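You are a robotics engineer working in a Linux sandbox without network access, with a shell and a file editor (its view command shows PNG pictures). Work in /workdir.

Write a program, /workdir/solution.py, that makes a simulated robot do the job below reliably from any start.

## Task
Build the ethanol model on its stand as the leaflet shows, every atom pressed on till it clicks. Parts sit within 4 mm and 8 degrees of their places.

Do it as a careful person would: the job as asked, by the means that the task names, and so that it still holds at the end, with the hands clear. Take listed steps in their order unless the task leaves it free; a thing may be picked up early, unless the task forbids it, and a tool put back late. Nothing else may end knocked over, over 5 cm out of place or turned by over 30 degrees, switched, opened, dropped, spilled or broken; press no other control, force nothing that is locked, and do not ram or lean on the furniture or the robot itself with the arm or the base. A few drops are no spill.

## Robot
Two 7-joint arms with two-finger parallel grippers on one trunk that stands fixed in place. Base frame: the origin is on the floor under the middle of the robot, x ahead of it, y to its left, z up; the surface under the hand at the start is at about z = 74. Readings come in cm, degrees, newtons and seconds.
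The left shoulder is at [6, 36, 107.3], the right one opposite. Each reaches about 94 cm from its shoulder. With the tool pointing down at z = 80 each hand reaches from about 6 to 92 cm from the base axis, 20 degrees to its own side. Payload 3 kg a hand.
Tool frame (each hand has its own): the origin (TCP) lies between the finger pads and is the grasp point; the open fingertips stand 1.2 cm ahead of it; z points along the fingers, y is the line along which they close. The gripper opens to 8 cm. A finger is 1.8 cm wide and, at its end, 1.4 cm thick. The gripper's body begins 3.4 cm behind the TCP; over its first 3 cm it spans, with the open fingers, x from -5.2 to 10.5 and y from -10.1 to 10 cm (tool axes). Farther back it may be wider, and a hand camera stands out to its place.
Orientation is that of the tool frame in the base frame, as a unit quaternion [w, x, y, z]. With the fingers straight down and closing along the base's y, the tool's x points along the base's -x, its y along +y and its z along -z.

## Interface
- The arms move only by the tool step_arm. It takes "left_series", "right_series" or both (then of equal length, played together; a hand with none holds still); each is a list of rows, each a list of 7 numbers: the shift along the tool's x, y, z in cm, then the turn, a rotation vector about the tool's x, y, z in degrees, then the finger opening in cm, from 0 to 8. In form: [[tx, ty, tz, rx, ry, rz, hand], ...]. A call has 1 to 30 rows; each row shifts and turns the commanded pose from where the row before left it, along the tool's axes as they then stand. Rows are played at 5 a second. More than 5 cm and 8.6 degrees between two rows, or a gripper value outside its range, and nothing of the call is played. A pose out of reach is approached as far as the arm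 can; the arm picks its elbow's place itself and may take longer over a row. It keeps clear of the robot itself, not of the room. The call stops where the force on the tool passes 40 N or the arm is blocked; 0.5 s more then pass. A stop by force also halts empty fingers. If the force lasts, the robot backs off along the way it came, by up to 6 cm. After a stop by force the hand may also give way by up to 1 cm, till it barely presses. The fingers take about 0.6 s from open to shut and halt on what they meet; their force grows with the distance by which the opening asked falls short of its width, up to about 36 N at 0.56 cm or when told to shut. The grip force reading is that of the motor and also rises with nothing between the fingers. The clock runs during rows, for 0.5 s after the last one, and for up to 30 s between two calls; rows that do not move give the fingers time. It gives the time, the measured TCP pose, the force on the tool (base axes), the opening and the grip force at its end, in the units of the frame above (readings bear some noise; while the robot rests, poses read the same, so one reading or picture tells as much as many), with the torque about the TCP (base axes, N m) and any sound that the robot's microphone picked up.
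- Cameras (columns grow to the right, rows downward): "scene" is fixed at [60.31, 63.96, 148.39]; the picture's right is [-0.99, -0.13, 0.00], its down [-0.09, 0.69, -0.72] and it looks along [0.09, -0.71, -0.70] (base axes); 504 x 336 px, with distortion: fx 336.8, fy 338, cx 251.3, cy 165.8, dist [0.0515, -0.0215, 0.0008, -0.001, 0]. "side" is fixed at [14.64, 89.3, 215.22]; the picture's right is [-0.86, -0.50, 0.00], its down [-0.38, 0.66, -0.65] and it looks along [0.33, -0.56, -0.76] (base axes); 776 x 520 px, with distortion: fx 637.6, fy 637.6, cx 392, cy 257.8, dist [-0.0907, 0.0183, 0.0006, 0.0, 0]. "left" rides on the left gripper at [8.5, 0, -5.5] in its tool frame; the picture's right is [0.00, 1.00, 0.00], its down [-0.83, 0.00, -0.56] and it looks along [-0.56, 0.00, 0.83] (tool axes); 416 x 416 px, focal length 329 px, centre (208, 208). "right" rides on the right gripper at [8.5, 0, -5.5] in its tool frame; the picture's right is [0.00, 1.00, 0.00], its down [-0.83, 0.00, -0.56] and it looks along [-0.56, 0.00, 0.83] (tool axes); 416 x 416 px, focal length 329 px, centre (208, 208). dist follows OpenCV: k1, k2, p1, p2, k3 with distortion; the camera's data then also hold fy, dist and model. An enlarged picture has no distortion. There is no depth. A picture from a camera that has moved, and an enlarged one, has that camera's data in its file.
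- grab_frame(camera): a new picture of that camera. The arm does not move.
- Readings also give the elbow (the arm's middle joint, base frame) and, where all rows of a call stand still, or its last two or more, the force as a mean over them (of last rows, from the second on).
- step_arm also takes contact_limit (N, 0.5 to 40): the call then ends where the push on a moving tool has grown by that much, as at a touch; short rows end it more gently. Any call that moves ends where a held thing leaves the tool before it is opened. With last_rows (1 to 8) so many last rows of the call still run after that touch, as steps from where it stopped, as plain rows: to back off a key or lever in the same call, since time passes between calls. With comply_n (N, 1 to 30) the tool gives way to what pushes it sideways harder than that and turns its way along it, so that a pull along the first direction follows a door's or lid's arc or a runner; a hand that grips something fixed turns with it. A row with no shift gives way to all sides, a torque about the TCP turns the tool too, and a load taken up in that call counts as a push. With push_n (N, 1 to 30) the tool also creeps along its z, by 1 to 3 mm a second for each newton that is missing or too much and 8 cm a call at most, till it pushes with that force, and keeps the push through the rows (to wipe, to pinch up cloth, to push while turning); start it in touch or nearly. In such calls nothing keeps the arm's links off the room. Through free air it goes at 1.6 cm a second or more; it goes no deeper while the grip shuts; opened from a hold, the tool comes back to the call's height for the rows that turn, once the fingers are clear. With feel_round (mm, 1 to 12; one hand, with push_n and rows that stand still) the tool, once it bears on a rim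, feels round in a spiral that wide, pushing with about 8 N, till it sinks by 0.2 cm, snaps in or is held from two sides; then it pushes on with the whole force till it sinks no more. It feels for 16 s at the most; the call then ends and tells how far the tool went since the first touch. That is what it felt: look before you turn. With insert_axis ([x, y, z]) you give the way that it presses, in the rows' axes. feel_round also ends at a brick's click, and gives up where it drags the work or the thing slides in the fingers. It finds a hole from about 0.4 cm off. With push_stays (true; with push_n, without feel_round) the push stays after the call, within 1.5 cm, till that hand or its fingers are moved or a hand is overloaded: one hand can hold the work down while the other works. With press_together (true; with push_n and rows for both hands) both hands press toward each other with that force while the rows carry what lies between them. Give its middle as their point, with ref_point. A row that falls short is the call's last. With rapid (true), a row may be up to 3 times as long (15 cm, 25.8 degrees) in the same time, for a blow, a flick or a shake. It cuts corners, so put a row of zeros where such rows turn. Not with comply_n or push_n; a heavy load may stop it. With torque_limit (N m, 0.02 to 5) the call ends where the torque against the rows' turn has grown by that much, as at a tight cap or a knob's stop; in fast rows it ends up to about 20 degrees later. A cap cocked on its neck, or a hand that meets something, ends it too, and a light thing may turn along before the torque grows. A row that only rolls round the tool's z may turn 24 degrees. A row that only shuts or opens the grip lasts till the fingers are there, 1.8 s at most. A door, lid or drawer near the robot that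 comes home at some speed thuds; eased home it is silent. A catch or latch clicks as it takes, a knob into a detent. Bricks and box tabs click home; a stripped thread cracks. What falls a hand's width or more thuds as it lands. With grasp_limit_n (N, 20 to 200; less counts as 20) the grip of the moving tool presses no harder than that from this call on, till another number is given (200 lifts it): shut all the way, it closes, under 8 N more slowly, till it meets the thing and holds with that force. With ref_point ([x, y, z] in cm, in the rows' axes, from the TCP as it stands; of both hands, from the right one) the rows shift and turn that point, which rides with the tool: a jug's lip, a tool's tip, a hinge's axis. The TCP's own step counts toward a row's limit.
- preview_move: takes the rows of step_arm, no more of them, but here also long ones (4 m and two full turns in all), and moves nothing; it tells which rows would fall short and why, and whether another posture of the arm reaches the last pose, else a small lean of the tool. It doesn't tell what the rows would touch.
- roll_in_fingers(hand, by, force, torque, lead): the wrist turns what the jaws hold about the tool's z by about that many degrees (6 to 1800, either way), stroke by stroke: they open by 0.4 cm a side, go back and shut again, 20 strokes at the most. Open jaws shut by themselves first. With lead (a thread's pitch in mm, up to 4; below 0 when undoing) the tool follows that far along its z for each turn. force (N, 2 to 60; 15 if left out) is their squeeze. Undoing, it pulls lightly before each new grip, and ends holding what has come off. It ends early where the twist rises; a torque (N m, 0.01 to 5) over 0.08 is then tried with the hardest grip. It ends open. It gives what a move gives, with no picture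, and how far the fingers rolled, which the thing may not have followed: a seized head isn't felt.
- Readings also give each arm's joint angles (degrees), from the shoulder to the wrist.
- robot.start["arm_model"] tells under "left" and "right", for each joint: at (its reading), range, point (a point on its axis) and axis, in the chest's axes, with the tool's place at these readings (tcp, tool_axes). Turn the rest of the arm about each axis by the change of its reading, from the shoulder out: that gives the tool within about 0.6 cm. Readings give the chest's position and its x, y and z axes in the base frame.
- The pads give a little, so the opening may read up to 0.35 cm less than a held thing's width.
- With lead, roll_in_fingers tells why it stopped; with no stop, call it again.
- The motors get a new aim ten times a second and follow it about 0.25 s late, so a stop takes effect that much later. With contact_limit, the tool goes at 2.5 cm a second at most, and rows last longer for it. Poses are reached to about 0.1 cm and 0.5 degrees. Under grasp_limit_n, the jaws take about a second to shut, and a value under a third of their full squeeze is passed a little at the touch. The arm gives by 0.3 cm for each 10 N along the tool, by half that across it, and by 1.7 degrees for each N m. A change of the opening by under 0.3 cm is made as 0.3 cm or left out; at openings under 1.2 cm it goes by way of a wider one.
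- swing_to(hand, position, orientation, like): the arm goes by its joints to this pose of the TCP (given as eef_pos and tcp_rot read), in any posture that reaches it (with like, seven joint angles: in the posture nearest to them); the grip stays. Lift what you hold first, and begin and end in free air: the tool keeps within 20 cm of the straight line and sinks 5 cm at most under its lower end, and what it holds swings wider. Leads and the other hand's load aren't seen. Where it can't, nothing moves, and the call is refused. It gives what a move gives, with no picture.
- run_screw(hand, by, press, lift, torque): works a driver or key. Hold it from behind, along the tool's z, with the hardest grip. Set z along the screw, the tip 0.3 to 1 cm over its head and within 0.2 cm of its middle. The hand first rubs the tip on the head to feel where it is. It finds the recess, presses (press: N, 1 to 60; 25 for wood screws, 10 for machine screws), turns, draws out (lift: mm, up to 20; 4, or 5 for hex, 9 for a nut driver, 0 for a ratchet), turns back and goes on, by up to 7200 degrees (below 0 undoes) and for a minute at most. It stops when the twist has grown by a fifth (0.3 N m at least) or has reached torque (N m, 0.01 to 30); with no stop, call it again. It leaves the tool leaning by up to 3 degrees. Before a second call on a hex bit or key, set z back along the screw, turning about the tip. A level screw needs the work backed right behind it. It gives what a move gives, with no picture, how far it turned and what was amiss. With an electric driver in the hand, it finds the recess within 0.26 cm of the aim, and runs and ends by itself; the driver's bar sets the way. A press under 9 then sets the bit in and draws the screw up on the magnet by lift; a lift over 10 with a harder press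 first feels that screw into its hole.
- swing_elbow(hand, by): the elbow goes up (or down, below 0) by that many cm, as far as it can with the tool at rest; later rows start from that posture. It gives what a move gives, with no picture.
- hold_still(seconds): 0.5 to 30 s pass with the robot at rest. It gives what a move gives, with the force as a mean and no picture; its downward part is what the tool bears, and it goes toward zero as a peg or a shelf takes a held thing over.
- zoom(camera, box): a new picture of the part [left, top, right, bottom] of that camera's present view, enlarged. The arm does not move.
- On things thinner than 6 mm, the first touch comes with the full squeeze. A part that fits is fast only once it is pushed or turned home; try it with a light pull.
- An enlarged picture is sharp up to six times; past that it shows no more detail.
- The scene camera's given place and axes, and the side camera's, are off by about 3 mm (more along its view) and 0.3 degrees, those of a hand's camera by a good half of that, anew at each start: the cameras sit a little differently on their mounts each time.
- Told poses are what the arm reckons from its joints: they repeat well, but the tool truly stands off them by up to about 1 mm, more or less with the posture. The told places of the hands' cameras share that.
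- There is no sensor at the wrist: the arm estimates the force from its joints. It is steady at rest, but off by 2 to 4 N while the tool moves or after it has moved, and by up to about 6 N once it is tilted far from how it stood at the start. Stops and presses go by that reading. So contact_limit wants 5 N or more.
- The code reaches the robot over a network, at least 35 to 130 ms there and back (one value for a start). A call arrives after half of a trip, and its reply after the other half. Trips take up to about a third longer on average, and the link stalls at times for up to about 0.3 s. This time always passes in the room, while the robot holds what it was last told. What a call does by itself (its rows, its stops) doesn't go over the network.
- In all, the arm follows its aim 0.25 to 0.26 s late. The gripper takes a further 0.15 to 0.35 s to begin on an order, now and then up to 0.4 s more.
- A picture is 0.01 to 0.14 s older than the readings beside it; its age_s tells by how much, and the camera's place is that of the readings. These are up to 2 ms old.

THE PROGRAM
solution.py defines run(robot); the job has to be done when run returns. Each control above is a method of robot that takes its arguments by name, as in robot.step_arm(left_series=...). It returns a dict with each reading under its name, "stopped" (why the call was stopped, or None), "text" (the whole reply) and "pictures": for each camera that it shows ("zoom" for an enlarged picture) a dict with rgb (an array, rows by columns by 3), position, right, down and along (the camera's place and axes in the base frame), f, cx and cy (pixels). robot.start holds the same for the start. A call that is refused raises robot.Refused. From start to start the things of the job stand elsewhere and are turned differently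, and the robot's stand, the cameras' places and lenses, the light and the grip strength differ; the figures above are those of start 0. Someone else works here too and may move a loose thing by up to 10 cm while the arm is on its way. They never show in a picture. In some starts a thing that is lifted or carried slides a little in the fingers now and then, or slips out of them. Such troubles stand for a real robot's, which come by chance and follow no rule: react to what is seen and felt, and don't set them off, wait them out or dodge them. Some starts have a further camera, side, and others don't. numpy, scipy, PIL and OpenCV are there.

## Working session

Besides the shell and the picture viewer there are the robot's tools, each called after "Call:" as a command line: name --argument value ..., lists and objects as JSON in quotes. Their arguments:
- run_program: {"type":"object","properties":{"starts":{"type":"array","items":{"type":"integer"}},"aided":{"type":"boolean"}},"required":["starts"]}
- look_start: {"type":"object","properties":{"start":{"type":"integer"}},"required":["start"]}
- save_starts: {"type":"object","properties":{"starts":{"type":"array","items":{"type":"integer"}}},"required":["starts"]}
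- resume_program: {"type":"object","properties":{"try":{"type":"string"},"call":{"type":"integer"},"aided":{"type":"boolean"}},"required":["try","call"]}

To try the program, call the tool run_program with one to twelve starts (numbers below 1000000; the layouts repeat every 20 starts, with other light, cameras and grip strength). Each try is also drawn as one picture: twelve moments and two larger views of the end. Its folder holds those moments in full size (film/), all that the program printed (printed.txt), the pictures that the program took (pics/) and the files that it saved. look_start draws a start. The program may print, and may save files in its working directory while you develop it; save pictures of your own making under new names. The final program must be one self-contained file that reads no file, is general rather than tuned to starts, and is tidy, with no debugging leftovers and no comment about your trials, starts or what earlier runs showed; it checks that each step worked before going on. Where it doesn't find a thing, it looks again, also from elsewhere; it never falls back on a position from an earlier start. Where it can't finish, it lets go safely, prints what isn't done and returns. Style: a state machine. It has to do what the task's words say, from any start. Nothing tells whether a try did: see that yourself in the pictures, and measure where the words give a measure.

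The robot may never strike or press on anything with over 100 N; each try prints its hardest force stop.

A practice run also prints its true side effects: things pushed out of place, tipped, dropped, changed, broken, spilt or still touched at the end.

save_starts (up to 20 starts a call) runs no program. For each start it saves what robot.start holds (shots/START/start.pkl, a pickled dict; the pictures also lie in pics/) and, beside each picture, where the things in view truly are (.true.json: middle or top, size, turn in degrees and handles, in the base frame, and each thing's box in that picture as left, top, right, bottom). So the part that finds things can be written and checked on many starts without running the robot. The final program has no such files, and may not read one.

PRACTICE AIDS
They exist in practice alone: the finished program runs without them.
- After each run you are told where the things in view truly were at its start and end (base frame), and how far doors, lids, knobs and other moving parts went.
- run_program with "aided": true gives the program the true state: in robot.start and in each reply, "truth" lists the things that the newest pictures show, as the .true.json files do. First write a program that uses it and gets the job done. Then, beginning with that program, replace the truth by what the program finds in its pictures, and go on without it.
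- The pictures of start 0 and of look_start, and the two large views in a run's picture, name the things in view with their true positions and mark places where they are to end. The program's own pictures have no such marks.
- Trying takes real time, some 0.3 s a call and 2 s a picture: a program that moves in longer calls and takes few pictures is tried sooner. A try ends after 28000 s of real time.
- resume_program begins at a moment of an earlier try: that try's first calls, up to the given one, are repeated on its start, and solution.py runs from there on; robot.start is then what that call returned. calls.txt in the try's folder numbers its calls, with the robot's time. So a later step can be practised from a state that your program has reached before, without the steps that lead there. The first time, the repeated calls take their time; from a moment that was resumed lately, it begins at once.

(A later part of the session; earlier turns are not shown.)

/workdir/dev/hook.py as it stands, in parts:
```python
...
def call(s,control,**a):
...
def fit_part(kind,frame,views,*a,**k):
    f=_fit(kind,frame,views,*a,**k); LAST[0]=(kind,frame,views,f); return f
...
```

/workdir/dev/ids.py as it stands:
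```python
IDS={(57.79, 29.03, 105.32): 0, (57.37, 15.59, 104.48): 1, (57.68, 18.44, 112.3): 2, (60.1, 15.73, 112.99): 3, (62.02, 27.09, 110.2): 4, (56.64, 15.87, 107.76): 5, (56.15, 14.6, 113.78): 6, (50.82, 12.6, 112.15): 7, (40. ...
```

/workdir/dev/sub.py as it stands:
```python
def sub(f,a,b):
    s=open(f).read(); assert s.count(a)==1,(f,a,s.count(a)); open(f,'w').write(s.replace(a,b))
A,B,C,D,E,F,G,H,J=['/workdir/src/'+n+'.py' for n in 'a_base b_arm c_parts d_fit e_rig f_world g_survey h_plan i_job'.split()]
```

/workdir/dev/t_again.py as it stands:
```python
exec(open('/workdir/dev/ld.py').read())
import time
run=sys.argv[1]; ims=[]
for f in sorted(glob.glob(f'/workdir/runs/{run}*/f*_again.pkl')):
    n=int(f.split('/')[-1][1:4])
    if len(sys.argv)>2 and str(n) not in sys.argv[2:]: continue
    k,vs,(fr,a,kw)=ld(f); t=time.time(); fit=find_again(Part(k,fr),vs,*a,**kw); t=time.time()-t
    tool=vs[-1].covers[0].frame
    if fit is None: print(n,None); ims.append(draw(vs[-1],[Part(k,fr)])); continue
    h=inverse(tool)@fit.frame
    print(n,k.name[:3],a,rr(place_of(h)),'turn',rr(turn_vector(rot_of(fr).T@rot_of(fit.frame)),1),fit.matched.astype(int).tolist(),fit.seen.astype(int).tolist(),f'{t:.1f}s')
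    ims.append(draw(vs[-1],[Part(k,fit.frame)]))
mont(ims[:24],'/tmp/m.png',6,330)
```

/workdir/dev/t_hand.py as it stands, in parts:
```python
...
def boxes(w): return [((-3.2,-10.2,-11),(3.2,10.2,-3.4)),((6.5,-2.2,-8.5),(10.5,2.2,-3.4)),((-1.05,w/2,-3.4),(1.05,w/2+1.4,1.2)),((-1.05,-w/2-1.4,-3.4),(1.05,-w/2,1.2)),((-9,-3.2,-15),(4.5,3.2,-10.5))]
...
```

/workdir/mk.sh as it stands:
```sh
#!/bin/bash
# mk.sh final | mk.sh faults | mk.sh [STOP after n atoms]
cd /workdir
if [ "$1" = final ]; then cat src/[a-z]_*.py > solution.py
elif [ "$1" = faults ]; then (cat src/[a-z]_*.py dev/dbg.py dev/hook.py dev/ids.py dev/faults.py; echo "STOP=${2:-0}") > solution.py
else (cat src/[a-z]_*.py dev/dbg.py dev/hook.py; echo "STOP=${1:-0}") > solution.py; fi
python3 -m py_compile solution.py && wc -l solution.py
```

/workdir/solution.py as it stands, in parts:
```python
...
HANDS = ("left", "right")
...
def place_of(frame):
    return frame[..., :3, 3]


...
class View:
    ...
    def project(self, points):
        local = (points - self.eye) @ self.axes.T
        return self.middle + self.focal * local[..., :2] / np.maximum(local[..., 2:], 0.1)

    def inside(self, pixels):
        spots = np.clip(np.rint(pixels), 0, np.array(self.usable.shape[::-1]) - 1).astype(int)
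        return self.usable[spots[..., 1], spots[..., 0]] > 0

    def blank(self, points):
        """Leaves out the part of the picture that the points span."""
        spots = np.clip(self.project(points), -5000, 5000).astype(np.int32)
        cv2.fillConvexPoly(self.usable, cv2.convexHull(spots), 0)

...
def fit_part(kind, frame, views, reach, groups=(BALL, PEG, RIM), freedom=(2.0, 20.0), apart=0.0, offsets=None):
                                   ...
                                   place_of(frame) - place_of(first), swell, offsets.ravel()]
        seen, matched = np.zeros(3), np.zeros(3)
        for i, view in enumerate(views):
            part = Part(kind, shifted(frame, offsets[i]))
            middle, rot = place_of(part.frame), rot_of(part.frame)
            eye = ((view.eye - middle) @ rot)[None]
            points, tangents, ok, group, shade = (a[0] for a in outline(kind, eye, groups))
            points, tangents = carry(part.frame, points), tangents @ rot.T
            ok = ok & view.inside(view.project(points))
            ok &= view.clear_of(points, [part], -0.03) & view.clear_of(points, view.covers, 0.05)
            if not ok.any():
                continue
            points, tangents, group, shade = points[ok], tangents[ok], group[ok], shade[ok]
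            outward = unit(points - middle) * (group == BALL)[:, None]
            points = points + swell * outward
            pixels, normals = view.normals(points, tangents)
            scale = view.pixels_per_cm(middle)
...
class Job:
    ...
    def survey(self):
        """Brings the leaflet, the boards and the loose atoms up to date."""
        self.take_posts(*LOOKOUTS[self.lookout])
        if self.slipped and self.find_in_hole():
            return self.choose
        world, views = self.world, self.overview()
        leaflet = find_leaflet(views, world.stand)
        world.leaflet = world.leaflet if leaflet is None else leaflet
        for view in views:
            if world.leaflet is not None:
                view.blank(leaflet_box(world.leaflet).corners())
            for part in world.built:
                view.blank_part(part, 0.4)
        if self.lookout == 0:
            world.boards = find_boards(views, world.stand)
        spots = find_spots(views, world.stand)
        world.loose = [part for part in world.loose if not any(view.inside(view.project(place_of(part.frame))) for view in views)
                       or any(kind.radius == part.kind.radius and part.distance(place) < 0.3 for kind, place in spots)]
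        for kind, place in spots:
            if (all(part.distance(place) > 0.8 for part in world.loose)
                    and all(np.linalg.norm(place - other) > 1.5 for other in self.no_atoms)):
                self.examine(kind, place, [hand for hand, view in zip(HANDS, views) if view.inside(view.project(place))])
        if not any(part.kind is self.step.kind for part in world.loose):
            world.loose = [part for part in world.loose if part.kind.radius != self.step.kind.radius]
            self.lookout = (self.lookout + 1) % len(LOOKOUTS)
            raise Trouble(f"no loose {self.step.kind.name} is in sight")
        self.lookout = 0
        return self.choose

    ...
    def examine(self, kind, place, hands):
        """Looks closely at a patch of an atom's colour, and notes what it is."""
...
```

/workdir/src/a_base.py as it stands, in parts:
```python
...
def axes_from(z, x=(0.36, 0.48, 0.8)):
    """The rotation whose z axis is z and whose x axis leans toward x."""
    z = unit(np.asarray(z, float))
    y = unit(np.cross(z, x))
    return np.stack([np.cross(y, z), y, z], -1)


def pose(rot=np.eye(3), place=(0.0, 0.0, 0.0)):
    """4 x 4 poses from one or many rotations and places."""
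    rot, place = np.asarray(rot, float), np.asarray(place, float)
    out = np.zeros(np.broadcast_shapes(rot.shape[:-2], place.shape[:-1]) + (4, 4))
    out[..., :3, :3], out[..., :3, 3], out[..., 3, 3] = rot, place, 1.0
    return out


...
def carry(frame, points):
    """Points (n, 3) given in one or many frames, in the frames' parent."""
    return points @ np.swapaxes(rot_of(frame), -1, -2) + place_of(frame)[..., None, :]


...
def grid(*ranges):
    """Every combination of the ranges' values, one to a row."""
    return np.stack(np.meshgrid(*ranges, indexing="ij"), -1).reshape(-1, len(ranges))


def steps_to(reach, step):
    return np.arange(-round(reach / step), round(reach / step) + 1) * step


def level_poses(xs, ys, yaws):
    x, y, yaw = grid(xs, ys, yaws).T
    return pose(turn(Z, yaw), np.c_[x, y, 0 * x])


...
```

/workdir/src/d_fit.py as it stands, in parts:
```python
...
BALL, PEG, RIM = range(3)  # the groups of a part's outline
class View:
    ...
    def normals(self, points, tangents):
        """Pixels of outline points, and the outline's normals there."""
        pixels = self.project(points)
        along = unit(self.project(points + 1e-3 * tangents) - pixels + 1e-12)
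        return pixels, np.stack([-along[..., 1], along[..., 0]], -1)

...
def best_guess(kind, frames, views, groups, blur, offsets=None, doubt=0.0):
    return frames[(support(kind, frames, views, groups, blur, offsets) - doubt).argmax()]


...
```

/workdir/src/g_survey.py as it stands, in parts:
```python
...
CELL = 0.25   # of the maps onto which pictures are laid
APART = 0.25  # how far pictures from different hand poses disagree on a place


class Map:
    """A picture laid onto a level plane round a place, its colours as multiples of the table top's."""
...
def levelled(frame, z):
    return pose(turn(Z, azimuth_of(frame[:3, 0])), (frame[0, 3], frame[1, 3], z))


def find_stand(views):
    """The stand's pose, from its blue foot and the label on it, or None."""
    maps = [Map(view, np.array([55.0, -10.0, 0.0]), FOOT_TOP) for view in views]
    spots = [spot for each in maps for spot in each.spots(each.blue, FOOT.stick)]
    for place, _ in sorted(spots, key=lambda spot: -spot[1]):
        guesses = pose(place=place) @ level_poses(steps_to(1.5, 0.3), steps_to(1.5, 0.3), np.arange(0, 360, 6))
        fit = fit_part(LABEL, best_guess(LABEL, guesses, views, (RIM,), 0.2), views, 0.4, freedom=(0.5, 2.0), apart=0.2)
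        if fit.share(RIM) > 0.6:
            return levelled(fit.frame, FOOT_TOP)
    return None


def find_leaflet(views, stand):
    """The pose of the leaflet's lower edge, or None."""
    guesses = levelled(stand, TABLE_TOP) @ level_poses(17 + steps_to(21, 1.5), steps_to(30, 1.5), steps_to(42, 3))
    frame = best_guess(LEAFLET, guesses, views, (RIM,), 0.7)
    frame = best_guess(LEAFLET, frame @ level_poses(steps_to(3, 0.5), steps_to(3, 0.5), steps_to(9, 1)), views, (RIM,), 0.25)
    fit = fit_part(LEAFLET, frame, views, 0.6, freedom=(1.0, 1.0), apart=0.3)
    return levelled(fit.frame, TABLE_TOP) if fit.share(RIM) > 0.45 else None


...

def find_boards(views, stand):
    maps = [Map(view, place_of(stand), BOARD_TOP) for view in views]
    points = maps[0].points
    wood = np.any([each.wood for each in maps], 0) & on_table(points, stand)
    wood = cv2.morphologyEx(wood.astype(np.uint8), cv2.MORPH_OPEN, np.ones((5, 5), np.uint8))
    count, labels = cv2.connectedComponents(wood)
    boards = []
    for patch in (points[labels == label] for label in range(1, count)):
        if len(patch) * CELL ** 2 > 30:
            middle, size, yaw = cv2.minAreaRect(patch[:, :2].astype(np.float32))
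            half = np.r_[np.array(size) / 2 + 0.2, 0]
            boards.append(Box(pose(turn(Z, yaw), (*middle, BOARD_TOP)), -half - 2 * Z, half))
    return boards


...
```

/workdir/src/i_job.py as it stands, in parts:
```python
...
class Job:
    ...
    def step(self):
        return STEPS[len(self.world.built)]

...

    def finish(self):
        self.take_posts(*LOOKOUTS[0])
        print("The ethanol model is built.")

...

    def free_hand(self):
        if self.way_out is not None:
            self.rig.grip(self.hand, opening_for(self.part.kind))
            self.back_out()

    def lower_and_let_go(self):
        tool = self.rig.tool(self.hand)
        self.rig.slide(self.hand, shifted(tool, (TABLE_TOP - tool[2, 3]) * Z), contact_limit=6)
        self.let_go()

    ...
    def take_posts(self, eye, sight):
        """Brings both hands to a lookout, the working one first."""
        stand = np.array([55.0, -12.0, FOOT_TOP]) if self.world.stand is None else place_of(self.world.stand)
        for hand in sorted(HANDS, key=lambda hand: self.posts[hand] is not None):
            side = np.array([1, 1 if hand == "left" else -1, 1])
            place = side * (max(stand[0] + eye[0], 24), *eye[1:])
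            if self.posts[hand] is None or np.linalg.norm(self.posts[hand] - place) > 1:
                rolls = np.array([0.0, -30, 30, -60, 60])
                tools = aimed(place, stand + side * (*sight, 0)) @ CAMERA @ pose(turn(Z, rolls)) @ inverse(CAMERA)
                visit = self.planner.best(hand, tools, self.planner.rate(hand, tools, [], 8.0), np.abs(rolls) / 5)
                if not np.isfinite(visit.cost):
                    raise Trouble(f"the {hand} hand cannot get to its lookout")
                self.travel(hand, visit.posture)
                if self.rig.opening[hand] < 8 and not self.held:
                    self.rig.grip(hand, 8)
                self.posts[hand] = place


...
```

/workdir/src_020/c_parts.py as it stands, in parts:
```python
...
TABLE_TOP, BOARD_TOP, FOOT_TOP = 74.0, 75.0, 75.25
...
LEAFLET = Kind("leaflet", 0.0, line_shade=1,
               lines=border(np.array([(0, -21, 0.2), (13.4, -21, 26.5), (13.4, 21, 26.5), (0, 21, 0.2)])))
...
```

```bash
cd /workdir
python3 - <<'EOF'
exec(open('dev/sub.py').read())
sub(J,'''                self.examine(kind, place, [hand for hand, view in zip(HANDS, views) if view.inside(view.project(place))])
''','''                self.examine(kind, place, [hand for hand, view in zip(HANDS, views) if view.shows(place)] or HANDS)
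''')
sub(J,'''        world.loose = [part for part in world.loose if not any(view.inside(view.project(place_of(part.frame))) for view in views)
''','''        world.loose = [part for part in world.loose if not any(view.shows(place_of(part.frame)) for view in views)
''')
sub(D,'''    def blank(self, points):''','''    def shows(self, points):
        return self.inside(self.project(points))

    def blank(self, points):''')
sub(D,"ok = ok & view.inside(view.project(points))","ok = ok & view.shows(points)")
EOF
./mk.sh final; python3 -m pyflakes solution.py 2>&1 | head; awk 'length>120{print FILENAME":"FNR": "length}' src/*.py
python3 - <<'EOF'
import ast,re
s=open('/workdir/solution.py').read(); t=ast.parse(s)
names=[n.name for n in ast.walk(t) if isinstance(n,(ast.FunctionDef,ast.ClassDef))]+[x.id for n in t.body if isinstance(n,ast.Assign) for g in n.targets for x in ast.walk(g) if isinstance(x,ast.Name)]
print([n for n in names if len(re.findall(r'\b'+n+r'\b',s))<2])
print([a for a in set(re.findall(r'self\.(\w+)\b',s)) if len(re.findall(r'\.'+a+r'\b',s))<2])
EOF
```

```text
1682 solution.py
python3.13: No module named pyflakes
src/d_fit.py:164: 123
src/d_fit.py:247: 123
src/e_rig.py:75: 124
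src/g_survey.py:64: 125
src/h_plan.py:127: 124
src/i_job.py:23: 122
src/i_job.py:284: 121
[]
['examine', 'bring', 'clearance', 'find_in_hole', 'inspect', 'give_up', 'waypoints', 'white', 'fetch', 'release', 'lower_and_let_go', 'fingers', 'black', 'recover', 'measure_base']
```

```bash
cd /workdir; cat runs/0[12]*/log.txt | grep -oE "heard: [a-z, ]+|stopped in row [0-9]+ \([a-z ]+\): [^;'\[]{0,70}" | sed -E 's/row [0-9]+ \([a-z ]+\)//' | sort | uniq -c | sort -rn | head -20; for p in d_fit:164 d_fit:247 e_rig:75 g_survey:64 h_plan:127 i_job:23 i_job:284; do sed -n "${p#*:}p" src/${p%:*}.py; done
```

```text
    244 heard: snap
    176 stopped in : the force on the tool changed by as much as was asked
     28 stopped in : it sank and bears again, or is held from two sides
      5 heard: thud
      1 heard: pop
            circles = (outside, kind.mouth * axes + (hole.rim - 0.09) * spokes, (kind.mouth - 0.12) * axes + 0.15 * spokes)
            slope = np.stack([np.sum((view.project(points + 1e-3 * a) - pixels) * normals, 1) for a in np.eye(3)], 1) * 1e3
        self.call("swing_to", hand=hand, position=place_of(goal).tolist(), orientation=quaternion.tolist(), like=q.tolist())
    frame = best_guess(LEAFLET, frame @ level_poses(steps_to(3, 0.5), steps_to(3, 0.5), steps_to(9, 1)), views, (RIM,), 0.25)
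        spots = carry(world.stand, grid(np.arange(-14, 23, 4), np.arange(-34, 35, 4), [TABLE_TOP - FOOT_TOP + kind.radius]))
LOOKOUTS = (((-34, 30, 128), (-2, 16)), ((-14, 22, 125), (10, 24)), ((-16, 26, 121), (-12, 24)), ((-8, 18, 127), (10, 0)))
        return pose(axes_from(-outward, facing), place_of(base.frame) + (base.kind.mouth + step.kind.shoulder) * outward)
```

```bash
cd /workdir; python3 - <<'EOF'
exec(open('dev/sub.py').read())
sub(D,'''            circles = (outside, kind.mouth * axes + (hole.rim - 0.09) * spokes, (kind.mouth - 0.12) * axes + 0.15 * spokes)
            pixels = [view.project(middle + circle) for circle in circles]
''','''            on_ring, inside = kind.mouth * axes + (hole.rim - 0.09) * spokes, (kind.mouth - 0.12) * axes + 0.15 * spokes
            pixels = [view.project(middle + circle) for circle in (outside, on_ring, inside)]
''')
sub(D,'''            slope = np.stack([np.sum((view.project(points + 1e-3 * a) - pixels) * normals, 1) for a in np.eye(3)], 1) * 1e3
''','''            moves = view.project(points[:, None] + 1e-3 * np.eye(3)) - pixels[:, None]
            slope = 1e3 * np.sum(moves * normals[:, None], -1)
''')
sub(E,'''        self.call("swing_to", hand=hand, position=place_of(goal).tolist(), orientation=quaternion.tolist(), like=q.tolist())
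''','''        self.call("swing_to", hand=hand, position=place_of(goal).tolist(), orientation=quaternion.tolist(),
                  like=q.tolist())
''')
sub(G,'''    frame = best_guess(LEAFLET, guesses, views, (RIM,), 0.7)
    frame = best_guess(LEAFLET, frame @ level_poses(steps_to(3, 0.5), steps_to(3, 0.5), steps_to(9, 1)), views, (RIM,), 0.25)
    fit = fit_part(LEAFLET, frame, views, 0.6, freedom=(1.0, 1.0), apart=0.3)
''','''    frame = best_guess(LEAFLET, guesses, views, (RIM,), 0.7)
    guesses = frame @ level_poses(steps_to(3, 0.5), steps_to(3, 0.5), steps_to(9, 1))
    frame = best_guess(LEAFLET, guesses, views, (RIM,), 0.25)
    fit = fit_part(LEAFLET, frame, views, 0.6, freedom=(1.0, 1.0), apart=0.3)
''')
sub(G,'''APART = 0.25  # how far pictures from different hand poses disagree on a place
''','''APART = 0.25  # how far pictures from different hand poses disagree on a place
IN_FRONT = np.array([55.0, -12.0, FOOT_TOP])  # the middle of the area in which the stand is looked for
''')
sub(G,"Map(view, np.array([55.0, -10.0, 0.0]), FOOT_TOP)","Map(view, IN_FRONT, FOOT_TOP)")
sub(J,"stand = np.array([55.0, -12.0, FOOT_TOP]) if","stand = IN_FRONT if")
sub(H,'''        spots = carry(world.stand, grid(np.arange(-14, 23, 4), np.arange(-34, 35, 4), [TABLE_TOP - FOOT_TOP + kind.radius]))
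''','''        spots = carry(levelled(world.stand, TABLE_TOP), grid(np.arange(-14, 23, 4), np.arange(-34, 35, 4), [kind.radius]))
''')
sub(H,'''        spots = carry(levelled(world.stand, TABLE_TOP), grid(np.arange(-14, 23, 4), np.arange(-34, 35, 4), [kind.radius]))
''','''        spots = grid(np.arange(-14, 23, 4), np.arange(-34, 35, 4), [kind.radius])
        spots = carry(levelled(world.stand, TABLE_TOP), spots)
''')
sub(J,'''LOOKOUTS = (((-34, 30, 128), (-2, 16)), ((-14, 22, 125), (10, 24)), ((-16, 26, 121), (-12, 24)), ((-8, 18, 127), (10, 0)))
''','''LOOKOUTS = (((-34, 30, 128), (-2, 16)), ((-14, 22, 125), (10, 24)),
            ((-16, 26, 121), (-12, 24)), ((-8, 18, 127), (10, 0)))
''')
sub(J,'''        return pose(axes_from(-outward, facing), place_of(base.frame) + (base.kind.mouth + step.kind.shoulder) * outward)
''','''        length = base.kind.mouth + step.kind.shoulder
        return pose(axes_from(-outward, facing), place_of(base.frame) + length * outward)
''')
sub(J,'''    def finish(self):
''','''    def finish(self):
        """Takes the hands away from the finished model."""
''')
sub(G,'''def find_boards(views, stand):
''','''def find_boards(views, stand):
    """The wooden boards on which the atoms are laid out, as boxes."""
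''')
sub(J,'''    def free_hand(self):
''','''    def free_hand(self):
        """Opens the fingers and draws them back, if they are still near an atom."""
''')
sub(J,'''    def lower_and_let_go(self):
''','''    def lower_and_let_go(self):
        """Sets the held atom down on whatever lies below it."""
''')
EOF
./mk.sh 0;  awk 'length>120{print FILENAME":"FNR": "length}' src/*.py; python3 dev/t_again.py 020_start21 11 12 13 2>&1 | tail -3 | cut -c1-200
```

```text
1780 solution.py
11 pla (1.2, 12) [-0.48, -0.12, 5.91] turn [-0.1, -1.4, 0.1] [114, 0, 45] [120, 0, 60] 0.6s
12 pla (0.4, 12) [0.14, 0.05, 1.61] turn [-0.1, 0.5, 0.3] [230, 0, 68] [240, 0, 90] 0.8s
13 pla (0.8, 28) [-0.07, 0.06, 0.43] turn [0.0, -0.1, -0.1] [102, 0, 30] [111, 0, 30] 0.6s
```

Call:
run_program --starts '[35,38,39,40,41,42,43,44,45,46,47,48]'

```text
start 35: the program ran to its end; ended at 643 s after 369 calls; force stops 0; side effects: none; picture: runs/022_start35/film.png
truly, at the start (base frame, cm): plain carbon atom middle [36.6, -31.0, 78.0], turned -104.0 degrees; pegged carbon atom middle [36.4, -15.4, 75.6], turned -34.0 degrees; oxygen atom middle [44.0, -37.2, 77.0], turned -104.0 degrees; hydrogen atom middle [45.5, 21.3, 76.4], turned -62.0 degrees; hydrogen atom middle [48.4, 15.8, 76.4], turned -62.0 degrees; hydrogen atom middle [51.3, 10.3, 76.4], turned -62.0 degrees; hydrogen atom middle [53.6, 25.6, 76.4], turned -62.0 degrees; hydrogen atom middle [56.5, 20.1, 76.4], turned -62.0 degrees; hydrogen atom middle [59.4, 14.6, 76.4], turned -62.0 degrees; hydrogen atom board middle [52.5, 18.0, 75.2], turned -62.0 degrees; lab balance tare button middle [61.6, 49.0, 96.1], slid to -0.0 (shut 0.0, open 0.2); lab balance side door middle [73.5, 44.9, 109.2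], slid to 0.0 (shut 0.0, open 10.8); 20 g calibration weight middle [48.0, 50.0, 91.6], turned -90.0 degrees; large atom board middle [40.9, -36.4, 75.5], turned -104.0 degrees; weight tray middle [48.0, 52.0, 90.7], turned -90.0 degrees; 50 g calibration weight middle [48.0, 53.2, 92.0], turned -90.0 degrees
truly, at the end (base frame, cm): plain carbon atom middle [44.0, -7.9, 86.0], turned 149.0 degrees; pegged carbon atom middle [44.0, -7.9, 91.0], turned -90.0 degrees; oxygen atom middle [44.0, -12.4, 94.5], turned -91.0 degrees; hydrogen atom middle [47.2, -6.1, 94.1], turned 110.0 degrees; hydrogen atom middle [44.0, -4.2, 84.8], turned 176.0 degrees; hydrogen atom middle [47.1, -9.8, 84.8], turned 63.0 degrees; hydrogen atom middle [44.0, -14.0, 98.8], turned -140.0 degrees; hydrogen atom middle [40.8, -6.1, 94.1], turned -117.0 degrees; hydrogen atom middle [40.8, -9.7, 84.8], turned -53.0 degrees; safety spectacles middle [30.2, 55.9, 92.4], turned -100.0 degrees; 20 g calibration weight middle [48.0, 50.0, 91.6], turned -90.0 degrees
truly, parts that move: lab balance tare button slides from 0 (shut) to 2 (open) mm: -0 at the start, -0 to -0 on the way, -0 at the end; lab balance side door slides from 0 (shut) to 108 (open) mm: 0 at the start, 0 to 0 on the way, 0 at the end
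The ethanol model is built.
real 1334

start 38: the program ran to its end; ended at 685 s after 407 calls; force stops 0; side effects: none; picture: runs/022_start38/film.png
truly, at the start (base frame, cm): plain carbon atom middle [56.2, -39.8, 78.0], turned -75.0 degrees; pegged carbon atom middle [58.7, -25.0, 75.6], turned 12.0 degrees; oxygen atom middle [65.7, -41.6, 77.0], turned -75.0 degrees; hydrogen atom middle [57.7, 17.1, 76.4], turned -69.0 degrees; hydrogen atom middle [59.9, 11.3, 76.4], turned -69.0 degrees; hydrogen atom middle [62.1, 5.5, 76.4], turned -69.0 degrees; hydrogen atom middle [66.4, 20.3, 76.4], turned -69.0 degrees; hydrogen atom middle [68.5, 14.5, 76.4], turned -69.0 degrees; hydrogen atom middle [70.7, 8.7, 76.4], turned -69.0 degrees; large atom board middle [62.6, -42.4, 75.5], turned -75.0 degrees; hydrogen atom board middle [64.3, 12.9, 75.2], turned -69.0 degrees
truly, at the end (base frame, cm): plain carbon atom middle [69.0, -12.9, 86.0], turned -89.0 degrees; pegged carbon atom middle [69.0, -12.9, 91.0], turned -90.0 degrees; oxygen atom middle [69.0, -17.4, 94.5], turned -88.0 degrees; hydrogen atom middle [65.8, -11.1, 94.1], turned -120.0 degrees; hydrogen atom middle [65.9, -14.8, 84.8], turned -63.0 degrees; hydrogen atom middle [72.2, -14.7, 84.8], turned 50.0 degrees; hydrogen atom middle [69.0, -19.0, 98.8], turned -170.0 degrees; hydrogen atom middle [72.2, -11.1, 94.1], turned 108.0 degrees; hydrogen atom middle [69.0, -9.3, 84.8], turned -176.0 degrees; safety spectacles middle [55.3, 50.9, 92.4], turned -100.0 degrees
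truly, parts that move: lab balance tare button slides from 0 (shut) to 2 (open) mm: -0 at the start, -0 to -0 on the way, -0 at the end; lab balance side door slides from 0 (shut) to 108 (open) mm: 0 at the start, 0 to 0 on the way, 0 at the end
The ethanol model is built.
real 1354

start 39: the program ran to its end; ended at 1304 s after 652 calls; force stops 0; side effects: none; picture: runs/022_start39/film.png
truly, at the start (base frame, cm): plain carbon atom middle [59.5, -19.4, 78.0], turned -118.0 degrees; pegged carbon atom middle [72.3, -27.1, 76.2], turned -97.0 degrees; oxygen atom middle [65.2, -27.2, 77.0], turned -117.0 degrees; hydrogen atom middle [56.5, 25.5, 76.4], turned -82.0 degrees; hydrogen atom middle [57.4, 19.4, 76.4], turned -82.0 degrees; hydrogen atom middle [58.3, 13.2, 76.4], turned -82.0 degrees; hydrogen atom middle [65.6, 26.9, 76.4], turned -82.0 degrees; hydrogen atom middle [66.5, 20.7, 76.4], turned -82.0 degrees; hydrogen atom middle [67.4, 14.6, 76.4], turned -82.0 degrees; hydrogen atom board middle [62.0, 20.1, 75.2], turned -82.0 degrees; large atom board middle [62.4, -25.7, 75.5], turned -118.0 degrees; 20 g calibration weight middle [68.0, 50.0, 91.6], turned -90.0 degrees; safety spectacles middle [50.3, 55.9, 92.4], turned -100.0 degrees; weight tray middle [68.0, 52.0, 90.7], turned -90.0 degrees; 50 g calibration weight middle [68.0, 53.2, 92.0], turned -90.0 degrees; 100 g calibration weight middle [68.0, 57.2, 92.3], turned -90.0 degrees
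truly, at the end (base frame, cm): plain carbon atom middle [64.0, -7.9, 86.0], turned 151.0 degrees; pegged carbon atom middle [72.3, -27.0, 76.2], turned -97.0 degrees; oxygen atom middle [65.2, -27.2, 77.0], turned -118.0 degrees; hydrogen atom middle [56.5, 25.6, 76.4], turned -82.0 degrees; hydrogen atom middle [60.9, -9.8, 84.8], turned -59.0 degrees; hydrogen atom middle [67.2, -9.7, 84.8], turned 54.0 degrees; hydrogen atom middle [65.6, 26.9, 76.4], turned -82.0 degrees; hydrogen atom middle [66.5, 20.8, 76.4], turned -82.0 degrees; hydrogen atom middle [63.9, -4.3, 84.8], turned -172.0 degrees; safety spectacles middle [50.3, 55.9, 92.4], turned -100.0 degrees
truly, parts that move: lab balance side door slides from 0 (shut) to 108 (open) mm: 0 at the start, 0 to 0 on the way, 0 at the end; lab balance tare button slides from 0 (shut) to 2 (open) mm: -0 at the start, -0 to -0 on the way, -0 at the end
Step 5: the pegged carbon is no longer where it was.
Step 5: the pegged carbon is no longer where it was.
Step 5: the pegged carbon is no longer where it was.
Step 5: the pegged carbon is no longer where it was.
Step 5: the pegged carbon is no longer where it was.
Step 5: the pegged carbon is no longer where it was.
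Step 5: the pegged carbon is no longer where it was.
Step 5: the pegged carbon is no longer where it was.
Step 5: the pegged carbon is no longer where it was.
Step 5: the pegged carbon is no longer where it was.
Step 5: the pegged carbon is no longer where it was.
Step 5: the pegged carbon is no longer where it was.
Not done: pegged carbon, oxygen, hydrogen, hydrogen, hydrogen not pressed on.
real 2104

start 40: the program ran to its end; ended at 781 s after 438 calls; force stops 0; side effects: none; picture: runs/022_start40/film.png
truly, at the start (base frame, cm): plain carbon atom middle [74.6, -28.4, 78.0], turned -125.0 degrees; pegged carbon atom middle [83.0, -14.0, 75.6], turned -19.0 degrees; oxygen atom middle [79.2, -36.8, 77.0], turned -125.0 degrees; hydrogen atom middle [72.4, 30.1, 76.4], turned -115.0 degrees; hydrogen atom middle [69.8, 24.5, 76.4], turned -115.0 degrees; hydrogen atom middle [67.1, 18.9, 76.4], turned -115.0 degrees; hydrogen atom middle [80.7, 26.2, 76.4], turned -115.0 degrees; hydrogen atom middle [78.1, 20.6, 76.4], turned -115.0 degrees; hydrogen atom middle [75.5, 15.0, 76.4], turned -115.0 degrees; hydrogen atom board middle [74.0, 22.5, 75.2], turned -115.0 degrees; large atom board middle [76.6, -35.0, 75.5], turned -125.0 degrees; 20 g calibration weight middle [78.0, 50.0, 91.6], turned -90.0 degrees; weight tray middle [78.0, 52.0, 90.7], turned -90.0 degrees; 50 g calibration weight middle [78.0, 53.2, 92.0], turned -90.0 degrees; 100 g calibration weight middle [78.0, 57.2, 92.3], turned -90.0 degrees; lab balance tare button middle [91.7, 49.0, 96.1], slid to -0.0 (shut 0.0, open 0.2)
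truly, at the end (base frame, cm): plain carbon atom middle [74.0, -7.9, 86.0], turned -90.0 degrees; pegged carbon atom middle [74.0, -7.9, 91.0], turned -90.0 degrees; oxygen atom middle [74.0, -12.4, 94.5], turned -92.0 degrees; hydrogen atom middle [74.1, -14.0, 98.8], turned 178.0 degrees; hydrogen atom middle [77.2, -6.1, 94.1], turned 110.0 degrees; hydrogen atom middle [77.2, -9.7, 84.8], turned 44.0 degrees; hydrogen atom middle [70.8, -6.1, 94.1], turned -116.0 degrees; hydrogen atom middle [70.8, -9.8, 84.8], turned -63.0 degrees; hydrogen atom middle [74.0, -4.3, 84.8], turned -176.0 degrees
truly, parts that move: lab balance tare button slides from 0 (shut) to 2 (open) mm: -0 at the start, -0 to -0 on the way, -0 at the end; lab balance side door slides from 0 (shut) to 108 (open) mm: 0 at the start, 0 to 0 on the way, 0 at the end
Step 2: the atom cannot be pressed on as it now sits in the fingers.
The ethanol model is built.
real 1489

start 41: the program ran to its end; ended at 669 s after 363 calls; force stops 0; side effects: none; picture: runs/022_start41/film.png
truly, at the start (base frame, cm): plain carbon atom middle [41.3, -45.4, 78.0], turned -68.0 degrees; pegged carbon atom middle [35.0, -59.3, 75.6], turned 51.0 degrees; oxygen atom middle [50.9, -46.0, 77.0], turned -68.0 degrees; hydrogen atom middle [52.3, 20.6, 76.4], turned -116.0 degrees; hydrogen atom middle [49.6, 15.0, 76.4], turned -116.0 degrees; hydrogen atom middle [46.9, 9.5, 76.4], turned -116.0 degrees; hydrogen atom middle [60.6, 16.6, 76.4], turned -116.0 degrees; hydrogen atom middle [57.9, 11.0, 76.4], turned -116.0 degrees; hydrogen atom middle [55.2, 5.4, 76.4], turned -116.0 degrees; lab balance side door middle [78.5, 34.8, 109.2], slid to 0.0 (shut 0.0, open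 10.8); lab balance tare button middle [66.7, 39.0, 96.1], slid to -0.0 (shut 0.0, open 0.2); 20 g calibration weight middle [53.0, 40.0, 91.6], turned -90.0 degrees; balance pan middle [78.7, 45.0, 99.3], turned -90.0 degrees; lab balance middle [76.0, 45.0, 105.5], turned -90.0 degrees; weight tray middle [53.0, 42.0, 90.7], turned -90.0 degrees; 50 g calibration weight middle [53.0, 43.2, 92.0], turned -90.0 degrees
truly, at the end (base frame, cm): plain carbon atom middle [49.0, -17.9, 86.0], turned -91.0 degrees; pegged carbon atom middle [49.0, -17.9, 91.0], turned -90.0 degrees; oxygen atom middle [49.0, -22.4, 94.5], turned -90.0 degrees; hydrogen atom middle [48.9, -24.0, 98.8], turned -169.0 degrees; hydrogen atom middle [52.2, -16.1, 94.1], turned 104.0 degrees; hydrogen atom middle [49.0, -14.3, 84.8], turned 173.0 degrees; hydrogen atom middle [45.8, -16.1, 94.1], turned -121.0 degrees; hydrogen atom middle [45.8, -19.7, 84.8], turned -61.0 degrees; hydrogen atom middle [52.1, -19.8, 84.8], turned 60.0 degrees; safety spectacles middle [35.3, 45.9, 92.4], turned -100.0 degrees; 20 g calibration weight middle [53.0, 40.0, 91.6], turned -90.0 degrees; 50 g calibration weight middle [53.0, 43.2, 92.0], turned -90.0 degrees; weight tray middle [53.0, 42.0, 90.7], turned -90.0 degrees
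truly, parts that move: lab balance side door slides from 0 (shut) to 108 (open) mm: 0 at the start, 0 to 0 on the way, 0 at the end; lab balance tare button slides from 0 (shut) to 2 (open) mm: -0 at the start, -0 to -0 on the way, -0 at the end
The ethanol model is built.
real 1362

start 42: the program ran to its end; ended at 713 s after 399 calls; force stops 0; side effects: none; picture: runs/022_start42/film.png
truly, at the start (base frame, cm): plain carbon atom middle [35.9, -29.5, 78.0], turned -86.0 degrees; pegged carbon atom middle [60.9, -22.4, 75.6], turned 93.0 degrees; oxygen atom middle [44.9, -33.0, 77.0], turned -85.0 degrees; hydrogen atom middle [42.3, 26.1, 76.4], turned -80.0 degrees; hydrogen atom middle [43.3, 19.9, 76.4], turned -80.0 degrees; hydrogen atom middle [44.4, 13.8, 76.4], turned -80.0 degrees; hydrogen atom middle [51.3, 27.6, 76.4], turned -80.0 degrees; hydrogen atom middle [52.4, 21.5, 76.4], turned -80.0 degrees; hydrogen atom middle [53.5, 15.4, 76.4], turned -80.0 degrees; hydrogen atom board middle [47.9, 20.8, 75.2], turned -80.0 degrees; 20 g calibration weight middle [58.0, 50.0, 91.6], turned -90.0 degrees; lab balance tare button middle [71.7, 49.0, 96.1], slid to -0.0 (shut 0.0, open 0.2); weight tray middle [58.0, 52.0, 90.7], turned -90.0 degrees; 50 g calibration weight middle [58.0, 53.2, 92.0], turned -90.0 degrees; leaflet middle [82.7, 4.6, 87.3], turned -75.0 degrees; 100 g calibration weight middle [58.0, 57.2, 92.3], turned -90.0 degrees
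truly, at the end (base frame, cm): plain carbon atom middle [54.0, -7.9, 86.0], turned -90.0 degrees; pegged carbon atom middle [54.0, -7.9, 91.0], turned -90.0 degrees; oxygen atom middle [54.0, -12.4, 94.5], turned -88.0 degrees; hydrogen atom middle [53.9, -14.0, 98.8], turned -161.0 degrees; hydrogen atom middle [57.2, -6.1, 94.1], turned 116.0 degrees; hydrogen atom middle [54.0, -4.3, 84.8], turned 180.0 degrees; hydrogen atom middle [50.8, -6.1, 94.1], turned -121.0 degrees; hydrogen atom middle [50.8, -9.7, 84.8], turned -57.0 degrees; hydrogen atom middle [57.1, -9.8, 84.8], turned 60.0 degrees; safety spectacles middle [40.3, 55.9, 92.4], turned -100.0 degrees
truly, parts that move: lab balance tare button slides from 0 (shut) to 2 (open) mm: -0 at the start, -0 to -0 on the way, -0 at the end
Step 5: the pegged carbon is no longer where it was.
The ethanol model is built.
real 1431

start 43: the program ran to its end; ended at 628 s after 347 calls; force stops 0; side effects: none; picture: runs/022_start43/film.png
truly, at the start (base frame, cm): plain carbon atom middle [37.7, -35.6, 78.0], turned -53.0 degrees; pegged carbon atom middle [43.1, -14.2, 76.0], turned -25.0 degrees; oxygen atom middle [47.1, -33.7, 77.0], turned -53.0 degrees; hydrogen atom middle [42.5, 26.8, 76.4], turned -117.0 degrees; hydrogen atom middle [39.6, 21.3, 76.4], turned -117.0 degrees; hydrogen atom middle [36.8, 15.8, 76.4], turned -117.0 degrees; hydrogen atom middle [50.7, 22.6, 76.4], turned -117.0 degrees; hydrogen atom middle [47.8, 17.1, 76.4], turned -117.0 degrees; hydrogen atom middle [45.0, 11.6, 76.4], turned -117.0 degrees; large atom board middle [44.6, -35.7, 75.5], turned -53.0 degrees; lab balance side door middle [73.5, 44.8, 109.2], slid to 0.0 (shut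 0.0, open 10.8); leaflet middle [70.7, -7.2, 87.3], turned -98.0 degrees; hydrogen atom board middle [43.8, 19.2, 75.2], turned -117.0 degrees; 20 g calibration weight middle [48.0, 50.0, 91.6], turned -90.0 degrees; lab balance middle [71.0, 55.0, 105.5], turned -90.0 degrees; weight tray middle [48.0, 52.0, 90.7], turned -90.0 degrees
truly, at the end (base frame, cm): plain carbon atom middle [44.0, -7.9, 86.0], turned 149.0 degrees; pegged carbon atom middle [44.0, -7.9, 91.0], turned -90.0 degrees; oxygen atom middle [44.0, -12.4, 94.5], turned -88.0 degrees; hydrogen atom middle [44.0, -14.0, 98.8], turned -151.0 degrees; hydrogen atom middle [47.1, -6.1, 94.1], turned 110.0 degrees; hydrogen atom middle [44.0, -4.3, 84.8], turned 176.0 degrees; hydrogen atom middle [40.8, -6.1, 94.1], turned -116.0 degrees; hydrogen atom middle [40.8, -9.7, 84.8], turned -92.0 degrees; hydrogen atom middle [47.1, -9.8, 84.8], turned 62.0 degrees; safety spectacles middle [30.3, 55.9, 92.4], turned -100.0 degrees; 20 g calibration weight middle [48.0, 50.0, 91.6], turned -90.0 degrees
truly, parts that move: lab balance side door slides from 0 (shut) to 108 (open) mm: 0 at the start, 0 to 0 on the way, 0 at the end
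The ethanol model is built.
real 1322

start 44: the program ran to its end; ended at 718 s after 415 calls; force stops 0; side effects: none; picture: runs/022_start44/film.png
truly, at the start (base frame, cm): plain carbon atom middle [53.2, -27.8, 78.0], turned -87.0 degrees; pegged carbon atom middle [47.7, -45.6, 75.6], turned -88.0 degrees; oxygen atom middle [62.1, -31.5, 77.0], turned -87.0 degrees; hydrogen atom middle [47.4, 21.0, 76.4], turned -82.0 degrees; hydrogen atom middle [48.3, 14.8, 76.4], turned -82.0 degrees; hydrogen atom middle [49.1, 8.7, 76.4], turned -82.0 degrees; hydrogen atom middle [56.5, 22.3, 76.4], turned -82.0 degrees; hydrogen atom middle [57.4, 16.1, 76.4], turned -82.0 degrees; hydrogen atom middle [58.2, 10.0, 76.4], turned -82.0 degrees; hydrogen atom board middle [52.9, 15.5, 75.2], turned -82.0 degrees; 20 g calibration weight middle [58.0, 50.0, 91.6], turned -90.0 degrees; large atom board middle [58.9, -31.7, 75.5], turned -87.0 degrees; weight tray middle [58.0, 52.0, 90.7], turned -90.0 degrees; leaflet middle [88.4, -2.3, 87.3], turned -98.0 degrees
truly, at the end (base frame, cm): plain carbon atom middle [54.0, -7.9, 86.0], turned -90.0 degrees; pegged carbon atom middle [54.0, -7.9, 91.0], turned -90.0 degrees; oxygen atom middle [54.0, -12.4, 94.5], turned -92.0 degrees; hydrogen atom middle [50.8, -6.1, 94.1], turned -119.0 degrees; hydrogen atom middle [50.8, -9.7, 84.8], turned -83.0 degrees; hydrogen atom middle [57.2, -9.7, 84.8], turned 60.0 degrees; hydrogen atom middle [54.0, -14.0, 98.8], turned -148.0 degrees; hydrogen atom middle [57.2, -6.1, 94.1], turned 117.0 degrees; hydrogen atom middle [54.0, -4.2, 84.8], turned 180.0 degrees; safety spectacles middle [40.2, 55.9, 92.4], turned -100.0 degrees
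The ethanol model is built.
real 1417

start 45: the program ran to its end; ended at 626 s after 352 calls; force stops 0; side effects: none; picture: runs/022_start45/film.png
truly, at the start (base frame, cm): plain carbon atom middle [40.3, -31.0, 78.0], turned -70.0 degrees; pegged carbon atom middle [32.5, -37.2, 75.6], turned -122.0 degrees; oxygen atom middle [49.9, -32.0, 77.0], turned -70.0 degrees; hydrogen atom middle [32.0, 11.7, 76.4], turned -56.0 degrees; hydrogen atom middle [35.4, 6.6, 76.4], turned -56.0 degrees; hydrogen atom middle [38.9, 1.4, 76.4], turned -56.0 degrees; hydrogen atom middle [39.6, 16.8, 76.4], turned -56.0 degrees; hydrogen atom middle [43.1, 11.7, 76.4], turned -56.0 degrees; hydrogen atom middle [46.5, 6.5, 76.4], turned -56.0 degrees; leaflet middle [71.0, 2.3, 87.3], turned -81.0 degrees; lab balance side door middle [73.5, 44.8, 109.2], slid to 0.0 (shut 0.0, open 10.8); large atom board middle [46.9, -33.1, 75.5], turned -70.0 degrees; 20 g calibration weight middle [48.0, 50.0, 91.6], turned -90.0 degrees; hydrogen atom board middle [39.3, 9.2, 75.2], turned -56.0 degrees; weight tray middle [48.0, 52.0, 90.7], turned -90.0 degrees; balance pan middle [73.7, 55.0, 99.3], turned -90.0 degrees
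truly, at the end (base frame, cm): plain carbon atom middle [44.0, -7.9, 86.0], turned 150.0 degrees; pegged carbon atom middle [44.0, -7.9, 91.0], turned -90.0 degrees; oxygen atom middle [44.0, -12.4, 94.5], turned -89.0 degrees; hydrogen atom middle [40.8, -6.1, 94.1], turned -118.0 degrees; hydrogen atom middle [40.8, -9.7, 84.8], turned -53.0 degrees; hydrogen atom middle [47.1, -9.8, 84.8], turned 64.0 degrees; hydrogen atom middle [43.9, -14.0, 98.8], turned -151.0 degrees; hydrogen atom middle [47.2, -6.1, 94.1], turned 97.0 degrees; hydrogen atom middle [44.0, -4.3, 84.8], turned 173.0 degrees; safety spectacles middle [30.3, 55.9, 92.4], turned -100.0 degrees; 20 g calibration weight middle [48.0, 50.0, 91.6], turned -90.0 degrees
truly, parts that move: lab balance side door slides from 0 (shut) to 108 (open) mm: 0 at the start, 0 to 0 on the way, 0 at the end
The ethanol model is built.
real 1323

start 46: the program ran to its end; ended at 727 s after 412 calls; force stops 0; side effects: none; picture: runs/022_start46/film.png
truly, at the start (base frame, cm): plain carbon atom middle [38.3, -33.9, 78.0], turned -72.0 degrees; pegged carbon atom middle [60.1, -22.5, 75.6], turned -133.0 degrees; oxygen atom middle [47.8, -35.3, 77.0], turned -72.0 degrees; hydrogen atom middle [48.1, 22.2, 76.4], turned -78.0 degrees; hydrogen atom middle [49.4, 16.2, 76.4], turned -78.0 degrees; hydrogen atom middle [50.7, 10.1, 76.4], turned -78.0 degrees; hydrogen atom middle [57.1, 24.2, 76.4], turned -78.0 degrees; hydrogen atom middle [58.4, 18.1, 76.4], turned -78.0 degrees; hydrogen atom middle [59.7, 12.1, 76.4], turned -78.0 degrees; lab balance side door middle [78.5, 39.9, 109.2], slid to 0.0 (shut 0.0, open 10.8); lab balance tare button middle [66.6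, 44.0, 96.1], slid to -0.0 (shut 0.0, open 0.2); weight tray middle [53.0, 47.0, 90.7], turned -90.0 degrees; 50 g calibration weight middle [53.0, 48.2, 92.0], turned -90.0 degrees; balance pan middle [78.7, 50.0, 99.3], turned -90.0 degrees; 100 g calibration weight middle [53.0, 52.2, 92.3], turned -90.0 degrees; hydrogen atom board middle [54.0, 17.2, 75.2], turned -78.0 degrees
truly, at the end (base frame, cm): plain carbon atom middle [49.0, -12.9, 86.0], turned -90.0 degrees; pegged carbon atom middle [49.0, -12.9, 91.0], turned -90.0 degrees; oxygen atom middle [49.0, -17.4, 94.5], turned -90.0 degrees; hydrogen atom middle [45.8, -11.1, 94.1], turned -117.0 degrees; hydrogen atom middle [45.8, -14.7, 84.8], turned -57.0 degrees; hydrogen atom middle [52.2, -14.7, 84.8], turned 63.0 degrees; hydrogen atom middle [49.0, -19.0, 98.8], turned -150.0 degrees; hydrogen atom middle [52.2, -11.1, 94.1], turned 113.0 degrees; hydrogen atom middle [49.0, -9.2, 84.8], turned 176.0 degrees; safety spectacles middle [35.2, 50.9, 92.4], turned -100.0 degrees
truly, parts that move: lab balance side door slides from 0 (shut) to 108 (open) mm: 0 at the start, 0 to 0 on the way, 0 at the end; lab balance tare button slides from 0 (shut) to 2 (open) mm: -0 at the start, -0 to -0 on the way, -0 at the end
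The ethanol model is built.
real 1486

start 47: the program ran to its end; ended at 729 s after 399 calls; force stops 0; side effects: none; picture: runs/022_start47/film.png
truly, at the start (base frame, cm): plain carbon atom middle [52.8, -36.5, 78.0], turned -92.0 degrees; pegged carbon atom middle [47.5, -23.8, 75.6], turned 167.0 degrees; oxygen atom middle [61.4, -41.1, 77.0], turned -92.0 degrees; hydrogen atom middle [46.1, 11.5, 76.4], turned -62.0 degrees; hydrogen atom middle [49.0, 6.0, 76.4], turned -62.0 degrees; hydrogen atom middle [51.9, 0.5, 76.4], turned -62.0 degrees; hydrogen atom middle [54.3, 15.8, 76.4], turned -62.0 degrees; hydrogen atom middle [57.1, 10.3, 76.4], turned -62.0 degrees; hydrogen atom middle [60.0, 4.8, 76.4], turned -62.0 degrees; large atom board middle [58.2, -40.9, 75.5], turned -92.0 degrees; hydrogen atom board middle [53.1, 8.2, 75.2], turned -62.0 degrees
truly, at the end (base frame, cm): plain carbon atom middle [49.0, -12.9, 86.0], turned -90.0 degrees; pegged carbon atom middle [49.0, -12.9, 91.0], turned -90.0 degrees; oxygen atom middle [49.0, -17.4, 94.5], turned -89.0 degrees; hydrogen atom middle [45.8, -11.1, 94.1], turned -117.0 degrees; hydrogen atom middle [49.0, -9.3, 84.8], turned 172.0 degrees; hydrogen atom middle [52.1, -14.8, 84.8], turned 70.0 degrees; hydrogen atom middle [49.0, -19.0, 98.8], turned -163.0 degrees; hydrogen atom middle [52.2, -11.1, 94.1], turned 117.0 degrees; hydrogen atom middle [45.8, -14.7, 84.8], turned -57.0 degrees; safety spectacles middle [35.3, 50.9, 92.4], turned -100.0 degrees; 20 g calibration weight middle [53.0, 45.0, 91.6], turned -90.0 degrees
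truly, parts that move: lab balance tare button slides from 0 (shut) to 2 (open) mm: -0 at the start, -0 to -0 on the way, -0 at the end; lab balance side door slides from 0 (shut) to 108 (open) mm: 0 at the start, 0 to 0 on the way, 0 at the end
The ethanol model is built.
real 1458

start 48: the program ran to its end; ended at 629 s after 360 calls; force stops 0; side effects: none; picture: runs/022_start48/film.png
truly, at the start (base frame, cm): plain carbon atom middle [34.0, -35.0, 78.0], turned -103.0 degrees; pegged carbon atom middle [56.7, -31.6, 75.6], turned -37.0 degrees; oxygen atom middle [41.4, -41.1, 77.0], turned -103.0 degrees; hydrogen atom middle [39.0, 14.6, 76.4], turned -57.0 degrees; hydrogen atom middle [42.4, 9.4, 76.4], turned -57.0 degrees; hydrogen atom middle [45.7, 4.2, 76.4], turned -57.0 degrees; hydrogen atom middle [46.8, 19.6, 76.4], turned -57.0 degrees; hydrogen atom middle [50.1, 14.4, 76.4], turned -57.0 degrees; hydrogen atom middle [53.4, 9.2, 76.4], turned -57.0 degrees; lab balance side door middle [73.5, 34.9, 109.2], slid to 0.0 (shut 0.0, open 10.8); lab balance tare button middle [61.6, 39.0, 96.1], slid to -0.0 (shut 0.0, open 0.2); 20 g calibration weight middle [48.0, 40.0, 91.6], turned -90.0 degrees; balance pan middle [73.7, 45.0, 99.3], turned -90.0 degrees; lab balance middle [71.0, 45.0, 105.5], turned -90.0 degrees; weight tray middle [48.0, 42.0, 90.7], turned -90.0 degrees; 50 g calibration weight middle [48.0, 43.2, 92.0], turned -90.0 degrees
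truly, at the end (base frame, cm): plain carbon atom middle [44.0, -17.9, 86.0], turned -90.0 degrees; pegged carbon atom middle [44.0, -17.9, 91.0], turned -90.0 degrees; oxygen atom middle [44.0, -22.4, 94.5], turned -90.0 degrees; hydrogen atom middle [40.8, -16.1, 94.1], turned -117.0 degrees; hydrogen atom middle [44.0, -14.2, 84.8], turned 173.0 degrees; hydrogen atom middle [47.2, -19.7, 84.8], turned 66.0 degrees; hydrogen atom middle [44.1, -24.0, 98.8], turned -150.0 degrees; hydrogen atom middle [47.2, -16.1, 94.1], turned 90.0 degrees; hydrogen atom middle [40.8, -19.7, 84.8], turned -61.0 degrees; safety spectacles middle [30.2, 45.9, 92.4], turned -100.0 degrees; 20 g calibration weight middle [48.0, 40.0, 91.6], turned -90.0 degrees; 50 g calibration weight middle [48.0, 43.2, 92.0], turned -90.0 degrees; weight tray middle [48.0, 42.0, 90.7], turned -90.0 degrees; 100 g calibration weight middle [48.0, 47.2, 92.3], turned -90.0 degrees
truly, parts that move: lab balance side door slides from 0 (shut) to 108 (open) mm: 0 at the start, 0 to 0 on the way, 0 at the end; lab balance tare button slides from 0 (shut) to 2 (open) mm: -0 at the start, -0 to -0 on the way, -0 at the end
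The ethanol model is built.
real 1343
```

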